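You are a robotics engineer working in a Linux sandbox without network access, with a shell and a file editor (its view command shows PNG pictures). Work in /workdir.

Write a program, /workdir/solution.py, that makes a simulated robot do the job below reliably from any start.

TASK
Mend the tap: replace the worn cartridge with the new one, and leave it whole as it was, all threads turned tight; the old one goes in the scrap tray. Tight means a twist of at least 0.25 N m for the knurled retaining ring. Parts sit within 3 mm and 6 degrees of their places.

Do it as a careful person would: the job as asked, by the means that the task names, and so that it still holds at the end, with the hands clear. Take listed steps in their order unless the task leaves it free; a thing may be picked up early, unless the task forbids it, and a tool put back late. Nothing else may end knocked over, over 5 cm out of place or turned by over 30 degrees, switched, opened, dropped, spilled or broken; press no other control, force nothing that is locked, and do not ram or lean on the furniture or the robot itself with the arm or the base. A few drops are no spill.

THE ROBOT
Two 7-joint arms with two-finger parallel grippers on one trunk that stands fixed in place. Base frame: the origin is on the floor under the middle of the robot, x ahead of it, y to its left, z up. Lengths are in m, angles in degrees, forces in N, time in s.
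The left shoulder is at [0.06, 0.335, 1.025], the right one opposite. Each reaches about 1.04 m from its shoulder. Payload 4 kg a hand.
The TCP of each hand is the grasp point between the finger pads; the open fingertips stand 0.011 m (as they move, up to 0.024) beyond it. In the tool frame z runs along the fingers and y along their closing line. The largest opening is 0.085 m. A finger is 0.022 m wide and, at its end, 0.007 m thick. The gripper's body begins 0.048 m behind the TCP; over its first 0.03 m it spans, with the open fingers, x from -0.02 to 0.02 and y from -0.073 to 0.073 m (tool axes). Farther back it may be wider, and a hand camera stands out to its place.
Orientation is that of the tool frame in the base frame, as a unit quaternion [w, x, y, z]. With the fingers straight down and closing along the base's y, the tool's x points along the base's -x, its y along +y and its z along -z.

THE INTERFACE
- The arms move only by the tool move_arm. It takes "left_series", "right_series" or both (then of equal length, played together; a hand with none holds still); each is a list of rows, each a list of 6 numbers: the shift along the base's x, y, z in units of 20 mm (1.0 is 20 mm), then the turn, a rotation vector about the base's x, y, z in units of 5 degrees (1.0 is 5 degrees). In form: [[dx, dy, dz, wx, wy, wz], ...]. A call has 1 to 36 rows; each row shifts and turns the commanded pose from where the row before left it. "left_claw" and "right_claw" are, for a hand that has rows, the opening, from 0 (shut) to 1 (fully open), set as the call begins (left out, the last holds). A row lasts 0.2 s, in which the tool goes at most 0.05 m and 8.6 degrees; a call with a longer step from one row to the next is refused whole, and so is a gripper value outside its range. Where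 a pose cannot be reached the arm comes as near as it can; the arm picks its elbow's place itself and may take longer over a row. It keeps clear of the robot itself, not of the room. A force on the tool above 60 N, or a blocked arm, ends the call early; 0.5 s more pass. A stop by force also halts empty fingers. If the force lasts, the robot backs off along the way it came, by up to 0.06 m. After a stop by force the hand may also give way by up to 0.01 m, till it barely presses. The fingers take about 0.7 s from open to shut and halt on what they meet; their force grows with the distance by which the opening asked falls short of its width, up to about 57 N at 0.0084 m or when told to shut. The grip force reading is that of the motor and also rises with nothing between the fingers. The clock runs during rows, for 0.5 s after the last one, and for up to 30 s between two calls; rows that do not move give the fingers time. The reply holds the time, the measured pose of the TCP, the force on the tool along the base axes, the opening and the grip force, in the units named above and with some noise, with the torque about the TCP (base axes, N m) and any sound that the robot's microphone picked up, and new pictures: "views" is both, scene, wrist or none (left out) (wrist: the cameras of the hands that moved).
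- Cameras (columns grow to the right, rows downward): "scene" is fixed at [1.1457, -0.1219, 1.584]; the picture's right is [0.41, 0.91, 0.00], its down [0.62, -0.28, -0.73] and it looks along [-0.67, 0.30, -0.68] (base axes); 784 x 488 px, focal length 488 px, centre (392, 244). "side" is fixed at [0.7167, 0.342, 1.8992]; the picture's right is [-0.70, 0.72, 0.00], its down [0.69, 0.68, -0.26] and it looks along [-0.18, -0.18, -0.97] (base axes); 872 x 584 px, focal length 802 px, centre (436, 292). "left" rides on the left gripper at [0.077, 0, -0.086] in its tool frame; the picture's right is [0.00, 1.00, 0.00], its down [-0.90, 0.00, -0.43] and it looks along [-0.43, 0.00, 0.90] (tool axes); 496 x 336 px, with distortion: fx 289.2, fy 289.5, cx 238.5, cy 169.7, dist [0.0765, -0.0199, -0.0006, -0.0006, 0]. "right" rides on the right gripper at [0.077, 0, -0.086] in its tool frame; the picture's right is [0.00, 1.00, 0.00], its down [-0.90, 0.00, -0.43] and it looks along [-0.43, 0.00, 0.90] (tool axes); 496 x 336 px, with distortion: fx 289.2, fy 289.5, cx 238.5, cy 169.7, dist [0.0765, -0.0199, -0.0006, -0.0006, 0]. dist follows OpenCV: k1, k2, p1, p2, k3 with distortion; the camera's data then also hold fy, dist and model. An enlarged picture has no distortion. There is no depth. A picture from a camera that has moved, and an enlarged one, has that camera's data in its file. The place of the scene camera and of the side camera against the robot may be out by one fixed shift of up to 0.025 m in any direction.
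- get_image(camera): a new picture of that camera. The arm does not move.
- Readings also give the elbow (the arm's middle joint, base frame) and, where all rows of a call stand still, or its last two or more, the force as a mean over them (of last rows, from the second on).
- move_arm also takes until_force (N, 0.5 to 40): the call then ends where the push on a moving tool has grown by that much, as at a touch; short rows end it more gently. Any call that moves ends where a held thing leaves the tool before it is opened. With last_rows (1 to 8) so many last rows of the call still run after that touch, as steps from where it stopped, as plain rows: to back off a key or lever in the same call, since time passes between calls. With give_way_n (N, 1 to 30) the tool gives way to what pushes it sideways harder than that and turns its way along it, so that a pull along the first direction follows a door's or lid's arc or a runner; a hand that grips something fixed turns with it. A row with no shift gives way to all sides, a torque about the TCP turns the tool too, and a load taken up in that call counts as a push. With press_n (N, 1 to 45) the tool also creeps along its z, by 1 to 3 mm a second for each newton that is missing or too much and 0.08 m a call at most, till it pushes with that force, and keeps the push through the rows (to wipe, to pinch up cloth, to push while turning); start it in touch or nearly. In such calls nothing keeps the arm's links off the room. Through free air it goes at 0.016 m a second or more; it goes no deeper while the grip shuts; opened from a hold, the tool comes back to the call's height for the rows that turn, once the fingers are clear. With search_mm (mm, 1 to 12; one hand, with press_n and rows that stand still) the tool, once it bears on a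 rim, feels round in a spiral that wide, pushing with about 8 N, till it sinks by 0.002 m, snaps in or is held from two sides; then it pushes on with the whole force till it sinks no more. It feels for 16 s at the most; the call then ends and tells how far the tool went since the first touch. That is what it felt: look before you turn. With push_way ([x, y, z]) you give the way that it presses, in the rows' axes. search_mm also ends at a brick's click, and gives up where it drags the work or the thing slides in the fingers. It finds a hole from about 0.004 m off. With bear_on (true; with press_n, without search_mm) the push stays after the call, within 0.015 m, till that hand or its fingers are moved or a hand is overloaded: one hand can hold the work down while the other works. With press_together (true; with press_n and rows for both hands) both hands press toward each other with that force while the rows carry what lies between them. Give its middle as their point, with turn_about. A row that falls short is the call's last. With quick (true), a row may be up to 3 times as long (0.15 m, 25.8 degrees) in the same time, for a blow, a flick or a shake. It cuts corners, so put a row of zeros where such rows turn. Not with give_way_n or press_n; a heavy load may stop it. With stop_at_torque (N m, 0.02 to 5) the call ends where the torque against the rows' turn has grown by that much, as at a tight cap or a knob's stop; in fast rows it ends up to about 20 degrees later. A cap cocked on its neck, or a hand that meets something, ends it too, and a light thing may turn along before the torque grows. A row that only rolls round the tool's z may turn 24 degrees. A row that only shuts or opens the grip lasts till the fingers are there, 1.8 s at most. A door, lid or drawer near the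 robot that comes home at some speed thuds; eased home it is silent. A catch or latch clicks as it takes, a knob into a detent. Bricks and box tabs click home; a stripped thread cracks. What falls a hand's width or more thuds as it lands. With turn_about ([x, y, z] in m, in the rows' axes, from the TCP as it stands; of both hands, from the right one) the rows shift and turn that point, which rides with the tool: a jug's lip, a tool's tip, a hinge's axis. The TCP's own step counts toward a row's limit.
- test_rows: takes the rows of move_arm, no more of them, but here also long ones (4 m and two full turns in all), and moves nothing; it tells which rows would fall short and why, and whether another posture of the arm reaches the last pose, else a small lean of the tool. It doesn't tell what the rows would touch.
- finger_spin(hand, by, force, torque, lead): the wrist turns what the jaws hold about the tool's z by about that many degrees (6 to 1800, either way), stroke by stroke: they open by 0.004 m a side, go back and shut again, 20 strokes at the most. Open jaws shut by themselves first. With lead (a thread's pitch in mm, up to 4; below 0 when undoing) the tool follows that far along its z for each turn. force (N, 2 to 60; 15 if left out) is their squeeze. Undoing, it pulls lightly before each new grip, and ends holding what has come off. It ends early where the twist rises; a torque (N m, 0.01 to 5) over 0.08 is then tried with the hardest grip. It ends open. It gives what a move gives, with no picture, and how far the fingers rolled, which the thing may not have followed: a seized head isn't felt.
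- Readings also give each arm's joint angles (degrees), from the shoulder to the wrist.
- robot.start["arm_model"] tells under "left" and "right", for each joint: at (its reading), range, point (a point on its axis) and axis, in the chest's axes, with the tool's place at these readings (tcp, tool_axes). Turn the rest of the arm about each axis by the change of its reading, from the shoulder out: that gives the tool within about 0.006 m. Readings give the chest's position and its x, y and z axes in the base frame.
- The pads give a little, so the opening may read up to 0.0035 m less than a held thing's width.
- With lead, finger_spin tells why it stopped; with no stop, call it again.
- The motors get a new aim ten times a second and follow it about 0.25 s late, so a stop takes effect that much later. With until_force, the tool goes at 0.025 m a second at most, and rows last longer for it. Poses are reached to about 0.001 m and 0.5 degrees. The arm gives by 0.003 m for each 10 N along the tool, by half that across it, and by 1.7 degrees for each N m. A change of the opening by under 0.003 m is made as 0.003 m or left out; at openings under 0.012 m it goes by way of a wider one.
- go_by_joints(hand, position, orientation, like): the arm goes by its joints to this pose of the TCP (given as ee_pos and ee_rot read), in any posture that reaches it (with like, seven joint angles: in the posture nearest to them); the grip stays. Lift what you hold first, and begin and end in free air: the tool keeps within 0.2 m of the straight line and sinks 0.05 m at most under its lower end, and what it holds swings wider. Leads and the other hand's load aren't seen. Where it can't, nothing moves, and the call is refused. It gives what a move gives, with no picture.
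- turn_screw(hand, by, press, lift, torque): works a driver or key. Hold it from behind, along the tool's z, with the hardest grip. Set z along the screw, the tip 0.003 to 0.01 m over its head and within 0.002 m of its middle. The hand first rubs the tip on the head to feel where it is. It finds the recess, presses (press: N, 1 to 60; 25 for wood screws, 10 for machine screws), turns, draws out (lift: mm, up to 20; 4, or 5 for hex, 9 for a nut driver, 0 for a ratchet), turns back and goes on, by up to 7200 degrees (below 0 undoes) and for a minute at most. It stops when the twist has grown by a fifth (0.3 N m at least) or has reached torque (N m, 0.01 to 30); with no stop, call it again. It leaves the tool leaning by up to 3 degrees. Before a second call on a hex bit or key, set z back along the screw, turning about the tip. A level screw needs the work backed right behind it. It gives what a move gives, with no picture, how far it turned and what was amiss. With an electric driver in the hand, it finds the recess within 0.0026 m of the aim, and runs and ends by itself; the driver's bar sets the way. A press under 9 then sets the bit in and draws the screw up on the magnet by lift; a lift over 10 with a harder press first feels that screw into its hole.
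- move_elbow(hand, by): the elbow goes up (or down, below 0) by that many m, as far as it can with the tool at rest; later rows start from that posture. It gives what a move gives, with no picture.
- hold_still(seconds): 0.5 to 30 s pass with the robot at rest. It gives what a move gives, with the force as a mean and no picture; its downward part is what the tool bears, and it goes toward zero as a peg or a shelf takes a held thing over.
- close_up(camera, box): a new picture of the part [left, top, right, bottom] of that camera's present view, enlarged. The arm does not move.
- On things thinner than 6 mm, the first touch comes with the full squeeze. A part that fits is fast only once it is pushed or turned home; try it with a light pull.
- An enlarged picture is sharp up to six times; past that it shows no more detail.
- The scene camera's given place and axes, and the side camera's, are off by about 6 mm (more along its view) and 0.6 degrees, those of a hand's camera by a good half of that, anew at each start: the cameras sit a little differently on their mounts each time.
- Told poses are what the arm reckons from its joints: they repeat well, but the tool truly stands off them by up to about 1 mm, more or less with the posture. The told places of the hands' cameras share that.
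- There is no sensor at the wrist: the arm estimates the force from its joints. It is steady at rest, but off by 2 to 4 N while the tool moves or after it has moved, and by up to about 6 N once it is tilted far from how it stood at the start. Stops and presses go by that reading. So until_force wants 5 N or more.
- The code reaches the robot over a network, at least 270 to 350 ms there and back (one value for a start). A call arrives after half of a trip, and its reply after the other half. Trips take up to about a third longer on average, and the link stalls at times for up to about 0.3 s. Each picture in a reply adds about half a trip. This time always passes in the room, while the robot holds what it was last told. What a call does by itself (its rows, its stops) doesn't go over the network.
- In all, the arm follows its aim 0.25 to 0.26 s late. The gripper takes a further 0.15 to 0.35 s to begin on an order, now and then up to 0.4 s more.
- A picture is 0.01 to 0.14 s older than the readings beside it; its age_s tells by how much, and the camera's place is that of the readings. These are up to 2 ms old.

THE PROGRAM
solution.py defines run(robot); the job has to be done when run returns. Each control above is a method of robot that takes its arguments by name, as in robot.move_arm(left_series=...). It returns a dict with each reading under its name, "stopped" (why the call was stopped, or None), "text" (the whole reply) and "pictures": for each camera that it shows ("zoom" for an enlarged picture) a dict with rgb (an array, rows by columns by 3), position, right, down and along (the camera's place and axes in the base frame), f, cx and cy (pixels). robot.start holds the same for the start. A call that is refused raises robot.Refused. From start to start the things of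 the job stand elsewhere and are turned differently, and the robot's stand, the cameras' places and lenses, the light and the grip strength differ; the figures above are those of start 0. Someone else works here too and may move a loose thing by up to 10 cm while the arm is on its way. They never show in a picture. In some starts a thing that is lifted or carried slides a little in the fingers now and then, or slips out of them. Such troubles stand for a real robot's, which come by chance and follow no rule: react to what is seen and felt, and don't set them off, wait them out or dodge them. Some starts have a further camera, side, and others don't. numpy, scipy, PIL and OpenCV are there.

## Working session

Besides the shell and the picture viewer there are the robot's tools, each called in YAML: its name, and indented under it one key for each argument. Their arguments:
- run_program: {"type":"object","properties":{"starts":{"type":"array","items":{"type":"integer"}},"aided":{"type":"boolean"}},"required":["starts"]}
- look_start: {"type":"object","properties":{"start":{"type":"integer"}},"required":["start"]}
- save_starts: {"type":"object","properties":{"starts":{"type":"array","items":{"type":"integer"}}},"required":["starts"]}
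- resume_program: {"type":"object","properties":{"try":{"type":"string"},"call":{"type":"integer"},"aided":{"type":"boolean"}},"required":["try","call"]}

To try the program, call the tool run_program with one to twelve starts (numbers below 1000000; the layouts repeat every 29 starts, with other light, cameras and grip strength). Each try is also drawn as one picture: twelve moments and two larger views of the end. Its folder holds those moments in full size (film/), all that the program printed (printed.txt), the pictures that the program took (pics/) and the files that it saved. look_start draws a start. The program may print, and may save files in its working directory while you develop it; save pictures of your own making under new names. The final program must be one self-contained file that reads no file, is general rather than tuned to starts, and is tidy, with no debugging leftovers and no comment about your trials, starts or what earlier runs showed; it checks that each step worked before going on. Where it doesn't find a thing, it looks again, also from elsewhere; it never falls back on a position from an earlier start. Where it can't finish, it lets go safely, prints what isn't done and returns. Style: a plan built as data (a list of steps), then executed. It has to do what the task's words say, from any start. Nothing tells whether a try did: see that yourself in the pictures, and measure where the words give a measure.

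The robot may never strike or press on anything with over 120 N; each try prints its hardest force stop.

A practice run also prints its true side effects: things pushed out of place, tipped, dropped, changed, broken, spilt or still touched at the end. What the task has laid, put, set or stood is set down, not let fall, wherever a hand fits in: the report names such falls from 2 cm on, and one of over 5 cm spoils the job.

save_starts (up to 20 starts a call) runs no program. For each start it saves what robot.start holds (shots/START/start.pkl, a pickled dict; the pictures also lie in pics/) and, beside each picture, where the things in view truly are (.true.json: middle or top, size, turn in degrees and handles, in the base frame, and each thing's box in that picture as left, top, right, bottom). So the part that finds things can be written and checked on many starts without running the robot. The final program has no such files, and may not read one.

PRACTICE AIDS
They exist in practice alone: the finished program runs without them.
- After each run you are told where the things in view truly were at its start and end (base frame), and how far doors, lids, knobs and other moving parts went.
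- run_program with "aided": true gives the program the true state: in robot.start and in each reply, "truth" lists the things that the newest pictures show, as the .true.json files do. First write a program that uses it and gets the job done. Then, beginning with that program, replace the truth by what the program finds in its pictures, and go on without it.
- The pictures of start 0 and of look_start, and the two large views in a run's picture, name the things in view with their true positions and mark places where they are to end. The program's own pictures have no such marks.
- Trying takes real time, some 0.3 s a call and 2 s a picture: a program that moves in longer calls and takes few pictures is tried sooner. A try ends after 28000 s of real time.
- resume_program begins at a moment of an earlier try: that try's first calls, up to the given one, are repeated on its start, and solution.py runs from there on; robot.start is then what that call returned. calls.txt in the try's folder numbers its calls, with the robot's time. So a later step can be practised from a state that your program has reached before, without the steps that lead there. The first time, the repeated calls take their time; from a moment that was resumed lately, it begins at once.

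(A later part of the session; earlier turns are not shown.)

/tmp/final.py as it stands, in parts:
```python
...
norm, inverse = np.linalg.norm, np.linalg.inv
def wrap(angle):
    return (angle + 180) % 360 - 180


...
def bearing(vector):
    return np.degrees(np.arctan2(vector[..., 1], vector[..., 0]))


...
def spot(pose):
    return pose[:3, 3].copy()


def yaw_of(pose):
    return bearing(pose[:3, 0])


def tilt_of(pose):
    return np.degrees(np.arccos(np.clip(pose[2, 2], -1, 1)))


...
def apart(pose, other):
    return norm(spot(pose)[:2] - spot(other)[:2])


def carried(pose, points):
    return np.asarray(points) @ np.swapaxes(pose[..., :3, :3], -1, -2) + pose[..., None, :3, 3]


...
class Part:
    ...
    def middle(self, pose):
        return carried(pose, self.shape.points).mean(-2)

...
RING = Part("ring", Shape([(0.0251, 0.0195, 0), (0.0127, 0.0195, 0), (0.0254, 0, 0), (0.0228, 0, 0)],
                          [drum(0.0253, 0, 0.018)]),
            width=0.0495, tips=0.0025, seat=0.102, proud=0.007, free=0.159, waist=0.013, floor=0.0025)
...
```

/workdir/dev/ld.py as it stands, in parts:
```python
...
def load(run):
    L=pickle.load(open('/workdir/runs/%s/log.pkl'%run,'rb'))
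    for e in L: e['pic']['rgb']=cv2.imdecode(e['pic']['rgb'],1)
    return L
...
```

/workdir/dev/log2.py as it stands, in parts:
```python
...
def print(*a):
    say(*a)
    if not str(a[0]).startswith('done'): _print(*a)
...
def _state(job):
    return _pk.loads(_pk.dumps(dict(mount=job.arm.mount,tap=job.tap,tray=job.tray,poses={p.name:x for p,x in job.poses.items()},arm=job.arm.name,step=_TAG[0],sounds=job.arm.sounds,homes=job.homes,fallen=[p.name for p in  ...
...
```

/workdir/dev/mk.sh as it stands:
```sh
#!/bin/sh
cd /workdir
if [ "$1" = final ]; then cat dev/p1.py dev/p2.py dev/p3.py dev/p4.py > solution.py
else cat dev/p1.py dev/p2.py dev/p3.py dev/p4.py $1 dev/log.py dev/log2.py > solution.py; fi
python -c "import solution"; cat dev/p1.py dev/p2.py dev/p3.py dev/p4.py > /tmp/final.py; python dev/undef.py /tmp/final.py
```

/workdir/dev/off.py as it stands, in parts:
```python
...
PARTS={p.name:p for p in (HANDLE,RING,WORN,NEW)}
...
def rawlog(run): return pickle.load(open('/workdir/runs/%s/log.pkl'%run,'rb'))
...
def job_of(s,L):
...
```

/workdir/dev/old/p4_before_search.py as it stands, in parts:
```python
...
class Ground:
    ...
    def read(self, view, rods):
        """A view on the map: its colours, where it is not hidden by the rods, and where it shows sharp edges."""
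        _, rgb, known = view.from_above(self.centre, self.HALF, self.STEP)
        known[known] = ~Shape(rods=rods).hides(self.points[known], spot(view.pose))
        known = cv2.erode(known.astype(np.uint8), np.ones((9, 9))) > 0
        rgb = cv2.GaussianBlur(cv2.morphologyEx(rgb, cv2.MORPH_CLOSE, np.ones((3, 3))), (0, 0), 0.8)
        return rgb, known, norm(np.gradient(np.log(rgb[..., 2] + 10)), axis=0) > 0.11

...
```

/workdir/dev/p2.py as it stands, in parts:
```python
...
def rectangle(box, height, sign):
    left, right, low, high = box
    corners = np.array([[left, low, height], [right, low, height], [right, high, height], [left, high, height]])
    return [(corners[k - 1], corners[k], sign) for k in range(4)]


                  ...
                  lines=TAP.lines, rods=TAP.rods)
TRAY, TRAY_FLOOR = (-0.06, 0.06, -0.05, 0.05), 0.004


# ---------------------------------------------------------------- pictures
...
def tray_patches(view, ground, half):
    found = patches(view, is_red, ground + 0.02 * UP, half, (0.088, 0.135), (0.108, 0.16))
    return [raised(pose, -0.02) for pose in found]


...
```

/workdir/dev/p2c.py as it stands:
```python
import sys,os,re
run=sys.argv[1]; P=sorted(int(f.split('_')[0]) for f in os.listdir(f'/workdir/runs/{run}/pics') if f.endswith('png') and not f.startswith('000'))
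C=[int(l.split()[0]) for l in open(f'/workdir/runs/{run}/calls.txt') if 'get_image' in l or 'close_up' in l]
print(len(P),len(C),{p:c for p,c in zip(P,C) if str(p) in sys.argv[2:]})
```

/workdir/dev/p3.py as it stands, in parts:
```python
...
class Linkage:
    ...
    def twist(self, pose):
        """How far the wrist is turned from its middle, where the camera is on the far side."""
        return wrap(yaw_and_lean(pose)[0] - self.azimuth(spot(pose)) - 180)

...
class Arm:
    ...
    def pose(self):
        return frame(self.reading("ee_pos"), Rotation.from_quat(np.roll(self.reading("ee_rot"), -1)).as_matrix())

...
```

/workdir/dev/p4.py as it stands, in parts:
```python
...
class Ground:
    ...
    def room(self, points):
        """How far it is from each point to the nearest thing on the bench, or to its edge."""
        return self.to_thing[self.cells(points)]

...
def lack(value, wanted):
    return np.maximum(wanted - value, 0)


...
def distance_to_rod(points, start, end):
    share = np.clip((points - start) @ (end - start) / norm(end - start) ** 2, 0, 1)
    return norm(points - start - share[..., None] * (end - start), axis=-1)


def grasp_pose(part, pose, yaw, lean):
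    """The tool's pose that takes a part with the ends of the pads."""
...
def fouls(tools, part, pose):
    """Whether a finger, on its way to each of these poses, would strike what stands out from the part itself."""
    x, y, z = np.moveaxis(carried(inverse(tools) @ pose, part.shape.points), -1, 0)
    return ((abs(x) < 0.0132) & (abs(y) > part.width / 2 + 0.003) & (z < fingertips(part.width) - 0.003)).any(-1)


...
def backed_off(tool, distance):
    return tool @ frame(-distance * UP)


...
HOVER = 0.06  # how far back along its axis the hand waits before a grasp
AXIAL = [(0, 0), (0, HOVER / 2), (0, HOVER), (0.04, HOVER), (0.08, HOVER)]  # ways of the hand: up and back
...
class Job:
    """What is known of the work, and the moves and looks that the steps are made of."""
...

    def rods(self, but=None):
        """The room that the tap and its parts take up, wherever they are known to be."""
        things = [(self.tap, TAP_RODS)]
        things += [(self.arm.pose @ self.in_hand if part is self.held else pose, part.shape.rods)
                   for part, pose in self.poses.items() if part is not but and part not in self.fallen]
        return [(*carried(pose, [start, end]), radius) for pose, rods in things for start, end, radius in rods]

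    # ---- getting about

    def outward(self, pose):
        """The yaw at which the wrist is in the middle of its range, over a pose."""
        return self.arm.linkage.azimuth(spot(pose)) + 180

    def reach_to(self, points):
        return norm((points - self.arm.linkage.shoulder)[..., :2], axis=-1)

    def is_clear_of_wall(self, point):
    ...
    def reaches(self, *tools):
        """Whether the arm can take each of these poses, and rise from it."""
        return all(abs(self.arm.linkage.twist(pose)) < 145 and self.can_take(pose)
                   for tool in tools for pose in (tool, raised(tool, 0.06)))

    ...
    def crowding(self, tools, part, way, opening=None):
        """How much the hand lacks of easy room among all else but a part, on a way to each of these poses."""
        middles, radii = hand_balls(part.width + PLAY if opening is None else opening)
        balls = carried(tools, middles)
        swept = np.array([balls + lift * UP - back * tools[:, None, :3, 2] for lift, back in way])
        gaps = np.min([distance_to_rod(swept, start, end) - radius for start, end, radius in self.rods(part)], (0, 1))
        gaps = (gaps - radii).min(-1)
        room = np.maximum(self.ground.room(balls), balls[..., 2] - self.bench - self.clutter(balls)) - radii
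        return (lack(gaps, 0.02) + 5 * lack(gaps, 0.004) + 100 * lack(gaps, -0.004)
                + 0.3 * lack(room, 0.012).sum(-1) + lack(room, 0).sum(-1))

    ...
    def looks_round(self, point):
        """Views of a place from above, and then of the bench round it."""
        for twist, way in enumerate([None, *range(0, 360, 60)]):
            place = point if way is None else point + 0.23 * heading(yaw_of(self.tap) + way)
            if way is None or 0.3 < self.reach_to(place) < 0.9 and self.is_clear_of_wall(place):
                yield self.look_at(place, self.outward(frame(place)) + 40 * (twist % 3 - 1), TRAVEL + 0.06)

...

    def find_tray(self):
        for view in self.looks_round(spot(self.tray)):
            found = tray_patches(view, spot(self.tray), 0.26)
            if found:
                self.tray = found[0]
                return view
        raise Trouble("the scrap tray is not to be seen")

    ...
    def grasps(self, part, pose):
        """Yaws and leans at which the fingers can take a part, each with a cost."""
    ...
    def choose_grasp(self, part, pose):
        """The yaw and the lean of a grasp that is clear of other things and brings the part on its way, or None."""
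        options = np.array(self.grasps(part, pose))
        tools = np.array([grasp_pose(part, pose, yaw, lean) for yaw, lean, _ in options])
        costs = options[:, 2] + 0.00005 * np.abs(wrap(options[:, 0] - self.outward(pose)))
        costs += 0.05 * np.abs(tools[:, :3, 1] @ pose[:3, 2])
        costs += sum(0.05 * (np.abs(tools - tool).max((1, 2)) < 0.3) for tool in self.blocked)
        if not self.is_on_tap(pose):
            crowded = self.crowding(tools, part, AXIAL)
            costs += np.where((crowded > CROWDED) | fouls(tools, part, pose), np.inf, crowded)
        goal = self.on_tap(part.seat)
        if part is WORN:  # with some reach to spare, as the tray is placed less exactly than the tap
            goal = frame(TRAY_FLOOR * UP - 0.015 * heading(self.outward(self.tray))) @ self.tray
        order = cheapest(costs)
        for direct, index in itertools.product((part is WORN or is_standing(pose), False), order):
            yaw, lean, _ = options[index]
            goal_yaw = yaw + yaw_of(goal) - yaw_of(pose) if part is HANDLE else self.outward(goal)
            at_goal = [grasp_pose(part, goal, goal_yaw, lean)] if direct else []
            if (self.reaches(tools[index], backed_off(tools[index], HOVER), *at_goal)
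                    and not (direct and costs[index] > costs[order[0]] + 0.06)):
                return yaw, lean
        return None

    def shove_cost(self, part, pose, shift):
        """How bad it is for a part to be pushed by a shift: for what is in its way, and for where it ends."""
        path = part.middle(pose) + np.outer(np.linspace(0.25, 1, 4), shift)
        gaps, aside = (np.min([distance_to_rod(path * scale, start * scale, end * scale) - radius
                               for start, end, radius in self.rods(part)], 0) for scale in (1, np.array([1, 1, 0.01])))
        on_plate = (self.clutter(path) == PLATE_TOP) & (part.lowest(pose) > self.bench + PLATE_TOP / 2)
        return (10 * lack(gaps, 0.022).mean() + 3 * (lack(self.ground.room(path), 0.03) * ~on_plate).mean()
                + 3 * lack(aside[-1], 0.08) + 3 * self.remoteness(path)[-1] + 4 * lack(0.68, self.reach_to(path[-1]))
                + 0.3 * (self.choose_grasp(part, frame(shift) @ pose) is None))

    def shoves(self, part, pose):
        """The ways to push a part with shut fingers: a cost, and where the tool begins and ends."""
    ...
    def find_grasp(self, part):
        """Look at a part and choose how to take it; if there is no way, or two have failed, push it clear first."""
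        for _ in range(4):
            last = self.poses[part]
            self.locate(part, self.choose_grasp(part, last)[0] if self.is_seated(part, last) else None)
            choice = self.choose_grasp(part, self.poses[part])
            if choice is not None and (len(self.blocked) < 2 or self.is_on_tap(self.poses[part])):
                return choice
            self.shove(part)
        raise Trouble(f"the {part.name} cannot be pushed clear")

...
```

```bash
cd /workdir/dev; cat > /tmp/e.py <<'E'
def sub(f,old,new):
    s=open(f).read(); assert s.count(old)==1,(f,old); open(f,'w').write(s.replace(old,new))
sub('p2.py','''TRAY, TRAY_FLOOR = (-0.06, 0.06, -0.05, 0.05), 0.004
''','''TRAY, TRAY_FLOOR = (-0.06, 0.06, -0.05, 0.05), 0.004
TRAY_RIM = rectangle(TRAY, 0.024, 0.004)
''')
sub('p4.py','''    # ---- getting about
''','''    def obstacles(self, but):
        """The same rods, and the tray's rim."""
        return self.rods(but) + [(*carried(self.tray, [start, end]), radius) for start, end, radius in TRAY_RIM]

    # ---- getting about
''')
sub('p4.py','''        gaps = np.min([distance_to_rod(swept, start, end) - radius for start, end, radius in self.rods(part)], (0, 1))
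        gaps = (gaps - radii).min(-1)
''','''        gaps = [distance_to_rod(swept, start, end) - radius for start, end, radius in self.obstacles(part)]
        gaps = (np.min(gaps, (0, 1)) - radii).min(-1)
''')
sub('p4.py','''    def find_tray(self):
        for view in self.looks_round(spot(self.tray)):
            found = tray_patches(view, spot(self.tray), 0.26)
            if found:
                self.tray = found[0]
                return view
''','''    def track_tray(self, view):
        """Follow the tray, which stands loose too; tell whether it was seen."""
        found = tray_patches(view, spot(self.tray), 0.26)
        self.tray = found[0] if found else self.tray
        return bool(found)

    def find_tray(self):
        for view in self.looks_round(spot(self.tray)):
            if self.track_tray(view):
                return view
''')
sub('p4.py','''            crowded = self.crowding(tools, part, AXIAL)
''','''            crowded = np.maximum(self.crowding(tools, part, AXIAL), self.crowding(tools, part, AXIAL[:1], part.width))
''')
sub('p4.py','''                               for start, end, radius in self.rods(part)], 0) for scale in (1, np.array([1, 1, 0.01])))
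''','''                               for start, end, radius in self.obstacles(part)], 0)
                       for scale in (1, np.array([1, 1, 0.01])))
''')
sub('p4.py','''        return (10 * lack(gaps, 0.022).mean() + 3 * (lack(self.ground.room(path), 0.03) * ~on_plate).mean()
''','''        return (20 * np.maximum.accumulate(lack(gaps, 0.022)).mean()
                + 3 * (lack(self.ground.room(path), 0.03) * ~on_plate).mean()
''')
sub('p4.py','''            choice = self.choose_grasp(part, self.poses[part])
            if choice is not None and (len''','''            if apart(self.poses[part], self.tray) < 0.11:
                self.track_tray(next(self.looks_round(spot(self.tray))))
            choice = self.choose_grasp(part, self.poses[part])
            if choice is not None and (len''')
E
python3 /tmp/e.py; cd /workdir; cat >> dev/log2.py <<'E'
_sh=Job.shove
def _shove(j,part):
    _SH.append(dict(_state(j),part=part.name)); _pk.dump(_SH,open('shoves.pkl','wb')); return _sh(j,part)
_SH=[]; Job.shove=_shove
E
sh dev/mk.sh | tail -3; cat dev/ev.sh
```

```text
unused globals ['run']
unused methods []
long lines []
#!/bin/sh
# events of a trace: drops, searches, choices, troubles
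grep -E "^#|left the tool|REFUSED" /workdir/runs/$1/trace.txt | grep -vE "^# (done|tap True|grasp|route|mount|tray cover|STEP recover|held|STEP (find|measure|screw|tighten|press|stand))" | sed -E 's/^[0-9]+ t[0-9]+ move_arm.*-> (\[[^]]*\]).*left the tool.*/# SLIP \1/; s/\[[0-9.]+, -?[0-9.]+, [0-9.]+\] tilt/tilt/; s/^# //; s/ cartridge//g' | cut -c1-${2:-170}
```

run_program:
  starts: [4011]
  aided: true

```text
start 4011: the program ran to its end; ended at 915 s after 420 calls; force stops 0; side effects: none; picture: runs/066_start4011/film.png
truly, at the start (base frame, m): new cartridge middle [0.636, -0.357, 0.885], turned -103.0 degrees; knurled retaining ring middle [0.645, -0.23, 0.962], turned -90.0 degrees; mixer handle middle [0.645, -0.209, 0.991], turned -90.0 degrees; mixer tap scrap top [0.643, -0.496, 0.854], turned -83.0 degrees; water hammer damper middle [0.59, 0.205, 0.896], turned -90.0 degrees; damper holder middle [0.59, 0.205, 0.858], turned -90.0 degrees; mixer tap middle [0.63, -0.179, 0.912], turned -90.0 degrees; green handwheel middle [0.585, 0.278, 0.861], turned -90.0 degrees; spotlight with spliced lead middle [0.801, -0.08, 0.88], turned -86.0 degrees
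truly, at the end (base frame, m): new cartridge middle [0.645, -0.23, 0.963], turned -91.0 degrees; knurled retaining ring middle [0.645, -0.23, 0.962], turned -147.0 degrees; mixer handle middle [0.645, -0.209, 0.991], turned -90.0 degrees; worn cartridge middle [0.646, -0.495, 0.89], turned -134.0 degrees; mixer tap scrap top [0.643, -0.496, 0.854], turned -83.0 degrees
truly, parts that move: handles drawer slides from 0 (shut) to 359 (open) mm: 0 at the start, 0 to 0 on the way, 0 at the end; vice jaw slides from 0 (shut) to 60 (open) mm: 30 at the start, 30 to 30 on the way, 30 at the end; appliance tester switch turns from 0 (shut) to 24 (open) degrees: -0 at the start, -0 to -0 on the way, -0 at the end; appliance test button slides from 0 (shut) to 4 (open) mm: -0 at the start, -0 to -0 on the way, -0 at the end; vice handle turns from 0 (shut) to 3600 (open) degrees: 1800 at the start, 1800 to 1800 on the way, 1800 at the end; heat gun switch turns from 0 (shut) to 24 (open) degrees: -0 at the start, -0 to -0 on the way, -0 at the end; abrasives drawer slides from 0 (shut) to 359 (open) mm: 0 at the start, 0 to 0 on the way, 0 at the end
pull the handle off: it slipped out of the fingers
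put the worn cartridge in the scrap tray: it slipped out of the fingers
put the worn cartridge in the scrap tray: the worn cartridge is no longer where it was seen
set the ring on: the ring is no longer where it was seen
set the ring on: it slipped out of the fingers
the ring holds a twist of 0.59 N m
```

```bash
cd /workdir; sh dev/ev.sh 066_start4011 130 | grep -n "STEP\|SLIP\|place\|choice\|SHOVE" | head -30; python3 dev/p2c.py 065_start4011 157 170 172; awk '$1>=126 && $1<=142' runs/065_start4011/calls.txt | tr '\n' ';'
```

```text
2:STEP put_aside handle after call 33
5:SLIP [0.6453, -0.2305, 1.0353]
7:STEP put_aside handle after call 47
10:place handle tilt 0 inland 0.154 reach 0.70 room 0.078 crowd 0.000
12:STEP put_aside ring after call 79
15:place ring [-0.164, -0.092, 0.008] tilt 0 inland 0.208 reach 0.68 room 0.058 crowd 0.000
17:STEP scrap worn after call 140
20:SLIP [0.6456, -0.2316, 1.0162]
22:STEP scrap worn after call 155
27:STEP scrap worn after call 175
30:STEP set_on new after call 201
32:choice new [-0.127, 0.01, 0.031] twist 0 lean 0 crowd 0.029
35:STEP set_on ring after call 226
37:choice ring [-0.166, -0.092, 0.008] twist 0 lean 6 crowd 0.000
40:STEP set_on ring after call 236
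43:choice ring [-0.135, -0.04, 0.008] twist 40 lean 0 crowd 0.007
45:SLIP [0.6851, -0.3647, 0.934]
47:STEP set_on ring after call 284
49:choice ring [-0.134, -0.039, 0.008] twist 40 lean 0 crowd 0.008
56:STEP set_on handle after call 373
58:choice handle [0.266, -0.013, 0.022] twist -59 lean 6 crowd 0.000
219 219 {157: 127, 170: 138, 172: 140}
126 281.2 s get_image;127 281.8 s close_up;128 283.2 s move_arm;129 286.3 s move_arm;130 288.4 s move_arm;131 293.1 s move_arm;132 294.8 s move_arm;133 296.6 s move_arm;134 298.3 s move_arm;135 300.8 s move_arm;136 302.4 s move_arm;137 304.9 s move_arm;138 305.3 s get_image;139 308.5 s move_arm;140 308.9 s get_image;141 311.3 s move_arm;142 311.7 s get_image;
```

```bash
cd /workdir; echo "066_start4011 155 worn_cartridge 0.66 -0.36 ONE" > dev/resume.txt; sh dev/mk.sh dev/rs.py | tail -1
```

```text
long lines []
```

resume_program:
  try: "065_start4011"
  call: 137
  aided: true

```text
start 4011: the program ran to its end; ended at 785 s after 190 calls; force stops 0; side effects: none; picture: runs/067_start4011/film.png
truly, at the start (base frame, m): new cartridge middle [0.636, -0.357, 0.885], turned -103.0 degrees; knurled retaining ring middle [0.645, -0.23, 0.962], turned -90.0 degrees; mixer handle middle [0.645, -0.209, 0.991], turned -90.0 degrees; mixer tap scrap top [0.643, -0.496, 0.854], turned -83.0 degrees; water hammer damper middle [0.59, 0.205, 0.896], turned -90.0 degrees; damper holder middle [0.59, 0.205, 0.858], turned -90.0 degrees; mixer tap middle [0.63, -0.179, 0.912], turned -90.0 degrees; green handwheel middle [0.585, 0.278, 0.861], turned -90.0 degrees; spotlight with spliced lead middle [0.801, -0.08, 0.88], turned -86.0 degrees
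truly, at the end (base frame, m): new cartridge middle [0.636, -0.357, 0.885], turned -103.0 degrees; knurled retaining ring middle [0.727, -0.396, 0.86], turned -96.0 degrees; mixer handle middle [0.665, 0.035, 0.867], turned 164.0 degrees; worn cartridge middle [0.645, -0.496, 0.871], turned 74.0 degrees; mixer tap scrap top [0.643, -0.497, 0.854], turned -83.0 degrees; scrap tray middle [0.643, -0.497, 0.864], turned -83.0 degrees; vice jaw middle [0.87, -0.571, 0.931], slid to 0.03 (shut 0.0, open 0.06); vice handle middle [0.87, -0.654, 0.925], turned to 1800.0 degrees (shut 0.0, open 3600.0); mixer tap middle [0.63, -0.179, 0.912], turned -90.0 degrees; flat pencil middle [0.781, -0.279, 0.853], turned -82.0 degrees; 13 amp plug fuse middle [0.88, -0.29, 0.853], turned -70.0 degrees
truly, parts that move: handles drawer slides from 0 (shut) to 359 (open) mm: 0 at the start, 0 to 0 on the way, 0 at the end; vice jaw slides from 0 (shut) to 60 (open) mm: 30 at the start, 30 to 30 on the way, 30 at the end; appliance tester switch turns from 0 (shut) to 24 (open) degrees: -0 at the start, -0 to -0 on the way, -0 at the end; appliance test button slides from 0 (shut) to 4 (open) mm: -0 at the start, -0 to -0 on the way, -0 at the end; vice handle turns from 0 (shut) to 3600 (open) degrees: 1800 at the start, 1800 to 1800 on the way, 1800 at the end; abrasives drawer slides from 0 (shut) to 359 (open) mm: 0 at the start, 0 to 0 on the way, 0 at the end
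```

```bash
cd /workdir; sh dev/mk.sh final >/dev/null; sh dev/ev.sh 067_start4011 150 | head -50
```

```text
STEP scrap worn after call 155
make_out worn at [-0.144, -0.034] 0.73 38s tilt 90.2 err [-0.7, -1.6, -0.2] true tilt 90 [(0.73, 90), (0.37, 89), (0.31, 143)]
find worn [0.76] tilt 90.0 err [-0.6, -1.6, 0.2] true tilt 90 
choice worn [-0.158, -0.021, 0.017] NONE
SHOVED worn
make_out worn at [-0.098, -0.082] 0.75 34s tilt 90.2 err [0.6, -1.8, 0.5] true tilt 90 [(0.75, 90), (0.34, 90), (0.34, 109)]
choice worn [-0.122, -0.078, 0.017] NONE
SHOVED worn
make_out worn at [-0.072, -0.088] 0.79 35s tilt 90.3 err [-0.1, -1.3, 0.3] true tilt 90 [(0.79, 90), (0.38, 89), (0.27, 19)]
choice worn [-0.089, -0.092, 0.017] NONE
SHOVED worn
make_out worn at [-0.056, -0.084] 0.76 34s tilt 90.4 err [0.7, -1.8, 0.5] true tilt 90 [(0.76, 90), (0.37, 105), (0.29, 89)]
choice worn [-0.073, -0.083, 0.017] twist -97 lean 0 crowd 0.015
pin  worn [0.82] tilt 90.0 err [0.6, -2.3, 1.2] true tilt 90 
```

```bash
cd /workdir; cat > /tmp/t3.py <<'E'
import sys; sys.path[:0]=['/workdir/dev']
from off import *
run='067_start4011'; L=rawlog(run); S=pickle.load(open(f'/workdir/runs/{run}/shoves.pkl','rb'))
for s in S:
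    j=job_of(s,L); j.blocked=[]; part=PARTS[s['part']]; pose=j.poses[part]
    uv=lambda p:np.round(carried(inverse(j.tap),[p])[0],3)
    print('---',uv(part.middle(pose)),'axis',round(wrap(bearing(pose[:3,2])-yaw_of(j.tap))),'ring',uv(spot(j.poses[RING])))
    op=np.array(j.grasps(part,pose)); T=np.array([grasp_pose(part,pose,y,l) for y,l,_ in op])
    a=j.crowding(T,part,AXIAL); b=j.crowding(T,part,AXIAL[:1],part.width); f=fouls(T,part,pose)
    for i in np.argsort(a)[:4]: print(np.round(op[i,:2]),'open %.3f shut %.3f'%(a[i],b[i]),f[i],j.reaches(T[i]),'twist %.0f'%j.arm.linkage.twist(T[i]))
    sh=sorted(j.shoves(part,pose),key=lambda s:s[0])
    for c,st,en in sh[:4]: print('  shove %.3f'%c,np.round((spot(en)-spot(st))@j.tap[:3,:3],3),'tilt %.0f'%(180-tilt_of(st)))
E
python3 /tmp/t3.py; ls runs/067_start4011/pics | grep png | sed 's/.png//; s/_right/r/; s/_left/l/; s/_zoom/z/' | sort -n | tr '\n' ' ' | cut -c1-700
```

```text
--- [-0.158 -0.021  0.017] axis 135 ring [-0.165 -0.092 -0.   ]
[-135.   12.] open 0.449 shut 0.097 False True twist 52
[ 45. -12.] open 0.449 shut 0.097 False True twist -128
[ 45. -18.] open 0.487 shut 0.085 False True twist -128
[-135.   18.] open 0.487 shut 0.085 False True twist 52
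  shove 0.333 [ 0.064 -0.077 -0.   ] tilt 10
  shove 0.345 [-0.   -0.04 -0.  ] tilt 30
  shove 0.447 [-0.039  0.007 -0.   ] tilt 10
  shove 0.531 [-0.039 -0.007 -0.   ] tilt 10
--- [-0.122 -0.078  0.017] axis 169 ring [-0.165 -0.092 -0.   ]
[79. 54.] open 0.624 shut 0.621 True False twist -99
[79. 48.] open 0.648 shut 0.644 True False twist -99
[79. 42.] open 0.668 shut 0.666 True False twist -99
[79. 36.] open 0.700 shut 0.698 True False twist -99
  shove 0.213 [ 0.052 -0.03  -0.   ] tilt 10
  shove 0.221 [ 0.069 -0.04  -0.   ] tilt 10
  shove 0.227 [ 0.035 -0.02  -0.   ] tilt 10
  shove 0.252 [ 0.026 -0.031 -0.   ] tilt 10
--- [-0.089 -0.092  0.017] axis -166 ring [-0.165 -0.092 -0.   ]
[104.   0.] open 0.032 shut 0.015 False True twist -76
[104.   6.] open 0.033 shut 0.016 True True twist -76
[104.  12.] open 0.034 shut 0.015 True True twist -76
[-76.   6.] open 0.034 shut 0.014 False True twist 104
  shove 0.146 [0.035 0.02  0.   ] tilt 10
  shove 0.168 [0.026 0.031 0.   ] tilt 30
  shove 0.212 [0.052 0.03  0.   ] tilt 10
  shove 0.223 [0.014 0.038 0.   ] tilt 30
172r 174r 176r 178r 180r 184r 186r 188r 190r 194r 196r 198r 200r 203r 204z 206r 207z 209r 210z 213r 214z 225r 227r 229r 231r 233r 236r 238r 240r 243r 245r 247r 249r 252r 253z 255r 256z 258r 259z 271r 273r 276r 278r 280r 282r 284r 287r 289r 291r 294r 296r 298r 299z 301r 302z 304r 305z 317r 319r 321r 324r 326r 328r 330r 332r 335r 337r 339r 341r 344r 345z 347r 348z 351r 352z 355r 356z 365r 374r 
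```

```bash
cd /workdir; cat > /tmp/t4.py <<'E'
import sys; sys.path[:0]=['/workdir/dev']
from off import *
run='067_start4011'; L=rawlog(run); S=pickle.load(open(f'/workdir/runs/{run}/shoves.pkl','rb'))
s=S[2]
j=job_of(s,L); print(len(s['blocked'])); j.blocked=[]; part=PARTS[s['part']]; pose=j.poses[part]
print(j.choose_grasp(part,pose), j.reach_to(spot(pose)))
op=np.array(j.grasps(part,pose)); T=np.array([grasp_pose(part,pose,y,l) for y,l,_ in op])
a=j.crowding(T,part,AXIAL); b=j.crowding(T,part,AXIAL[:1],part.width); f=fouls(T,part,pose)
for i in range(len(op)):
    if not f[i]: print(np.round(op[i,:2]),'open %.3f shut %.3f'%(a[i],b[i]),j.reaches(T[i]),j.reaches(backed_off(T[i],HOVER)))
E
python3 /tmp/t4.py
```

```text
0
None 0.671809011917722
[-76.   0.] open 0.039 shut 0.021 True False
[-76.   6.] open 0.034 shut 0.014 True False
[-76.  12.] open 0.035 shut 0.019 False False
[-76.  18.] open 0.039 shut 0.023 False False
[-76.  24.] open 0.043 shut 0.030 False False
[-76.  30.] open 0.048 shut 0.035 False False
[-76.  36.] open 0.056 shut 0.050 False False
[-76.  42.] open 0.081 shut 0.084 False False
[-76.  48.] open 0.115 shut 0.165 False False
[-76.  54.] open 0.164 shut 0.529 False False
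[104. -36.] open 0.089 shut 0.083 False False
[104. -30.] open 0.064 shut 0.051 False False
[104. -24.] open 0.046 shut 0.033 False False
[104. -18.] open 0.039 shut 0.023 False False
[104. -12.] open 0.035 shut 0.019 False False
[104.  -6.] open 0.034 shut 0.014 True False
[104.   0.] open 0.032 shut 0.015 True False
```

```bash
cd /workdir; sh dev/mk.sh final | tail -3; cp solution.py dev/old/final_068.py; diff dev/old/final_064.py solution.py; grep -n "open(\|truth\|pickle\|import " solution.py
```

```text
unused globals ['run']
unused methods []
long lines []
263a264
> TRAY_RIM = rectangle(TRAY, 0.024, 0.004)
1015a1017,1020
>     def obstacles(self, but):
>         """The same rods, and the tray's rim."""
>         return self.rods(but) + [(*carried(self.tray, [start, end]), radius) for start, end, radius in TRAY_RIM]
> 
1125,1126c1130,1131
<         gaps = np.min([distance_to_rod(swept, start, end) - radius for start, end, radius in self.rods(part)], (0, 1))
<         gaps = (gaps - radii).min(-1)
---
>         gaps = [distance_to_rod(swept, start, end) - radius for start, end, radius in self.obstacles(part)]
>         gaps = (np.min(gaps, (0, 1)) - radii).min(-1)
1287a1293,1298
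>     def track_tray(self, view):
>         """Follow the tray, which stands loose too; tell whether it was seen."""
>         found = tray_patches(view, spot(self.tray), 0.26)
>         self.tray = found[0] if found else self.tray
>         return bool(found)
> 
1290,1292c1301
<             found = tray_patches(view, spot(self.tray), 0.26)
<             if found:
<                 self.tray = found[0]
---
>             if self.track_tray(view):
1334c1343
<             crowded = self.crowding(tools, part, AXIAL)
---
>             crowded = np.maximum(self.crowding(tools, part, AXIAL), self.crowding(tools, part, AXIAL[:1], part.width))
1353c1362,1363
<                                for start, end, radius in self.rods(part)], 0) for scale in (1, np.array([1, 1, 0.01])))
---
>                                for start, end, radius in self.obstacles(part)], 0)
>                        for scale in (1, np.array([1, 1, 0.01])))
1355c1365,1366
<         return (10 * lack(gaps, 0.022).mean() + 3 * (lack(self.ground.room(path), 0.03) * ~on_plate).mean()
---
>         return (20 * np.maximum.accumulate(lack(gaps, 0.022)).mean()
>                 + 3 * (lack(self.ground.room(path), 0.03) * ~on_plate).mean()
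1405a1417,1418
>             if apart(self.poses[part], self.tray) < 0.11:
>                 self.track_tray(next(self.looks_round(spot(self.tray))))
7:import functools
8:import itertools
9:import re
10:from dataclasses import dataclass, replace
12:import cv2
13:import numpy as np
14:from scipy.optimize import least_squares
15:from scipy.spatial.transform import Rotation
```

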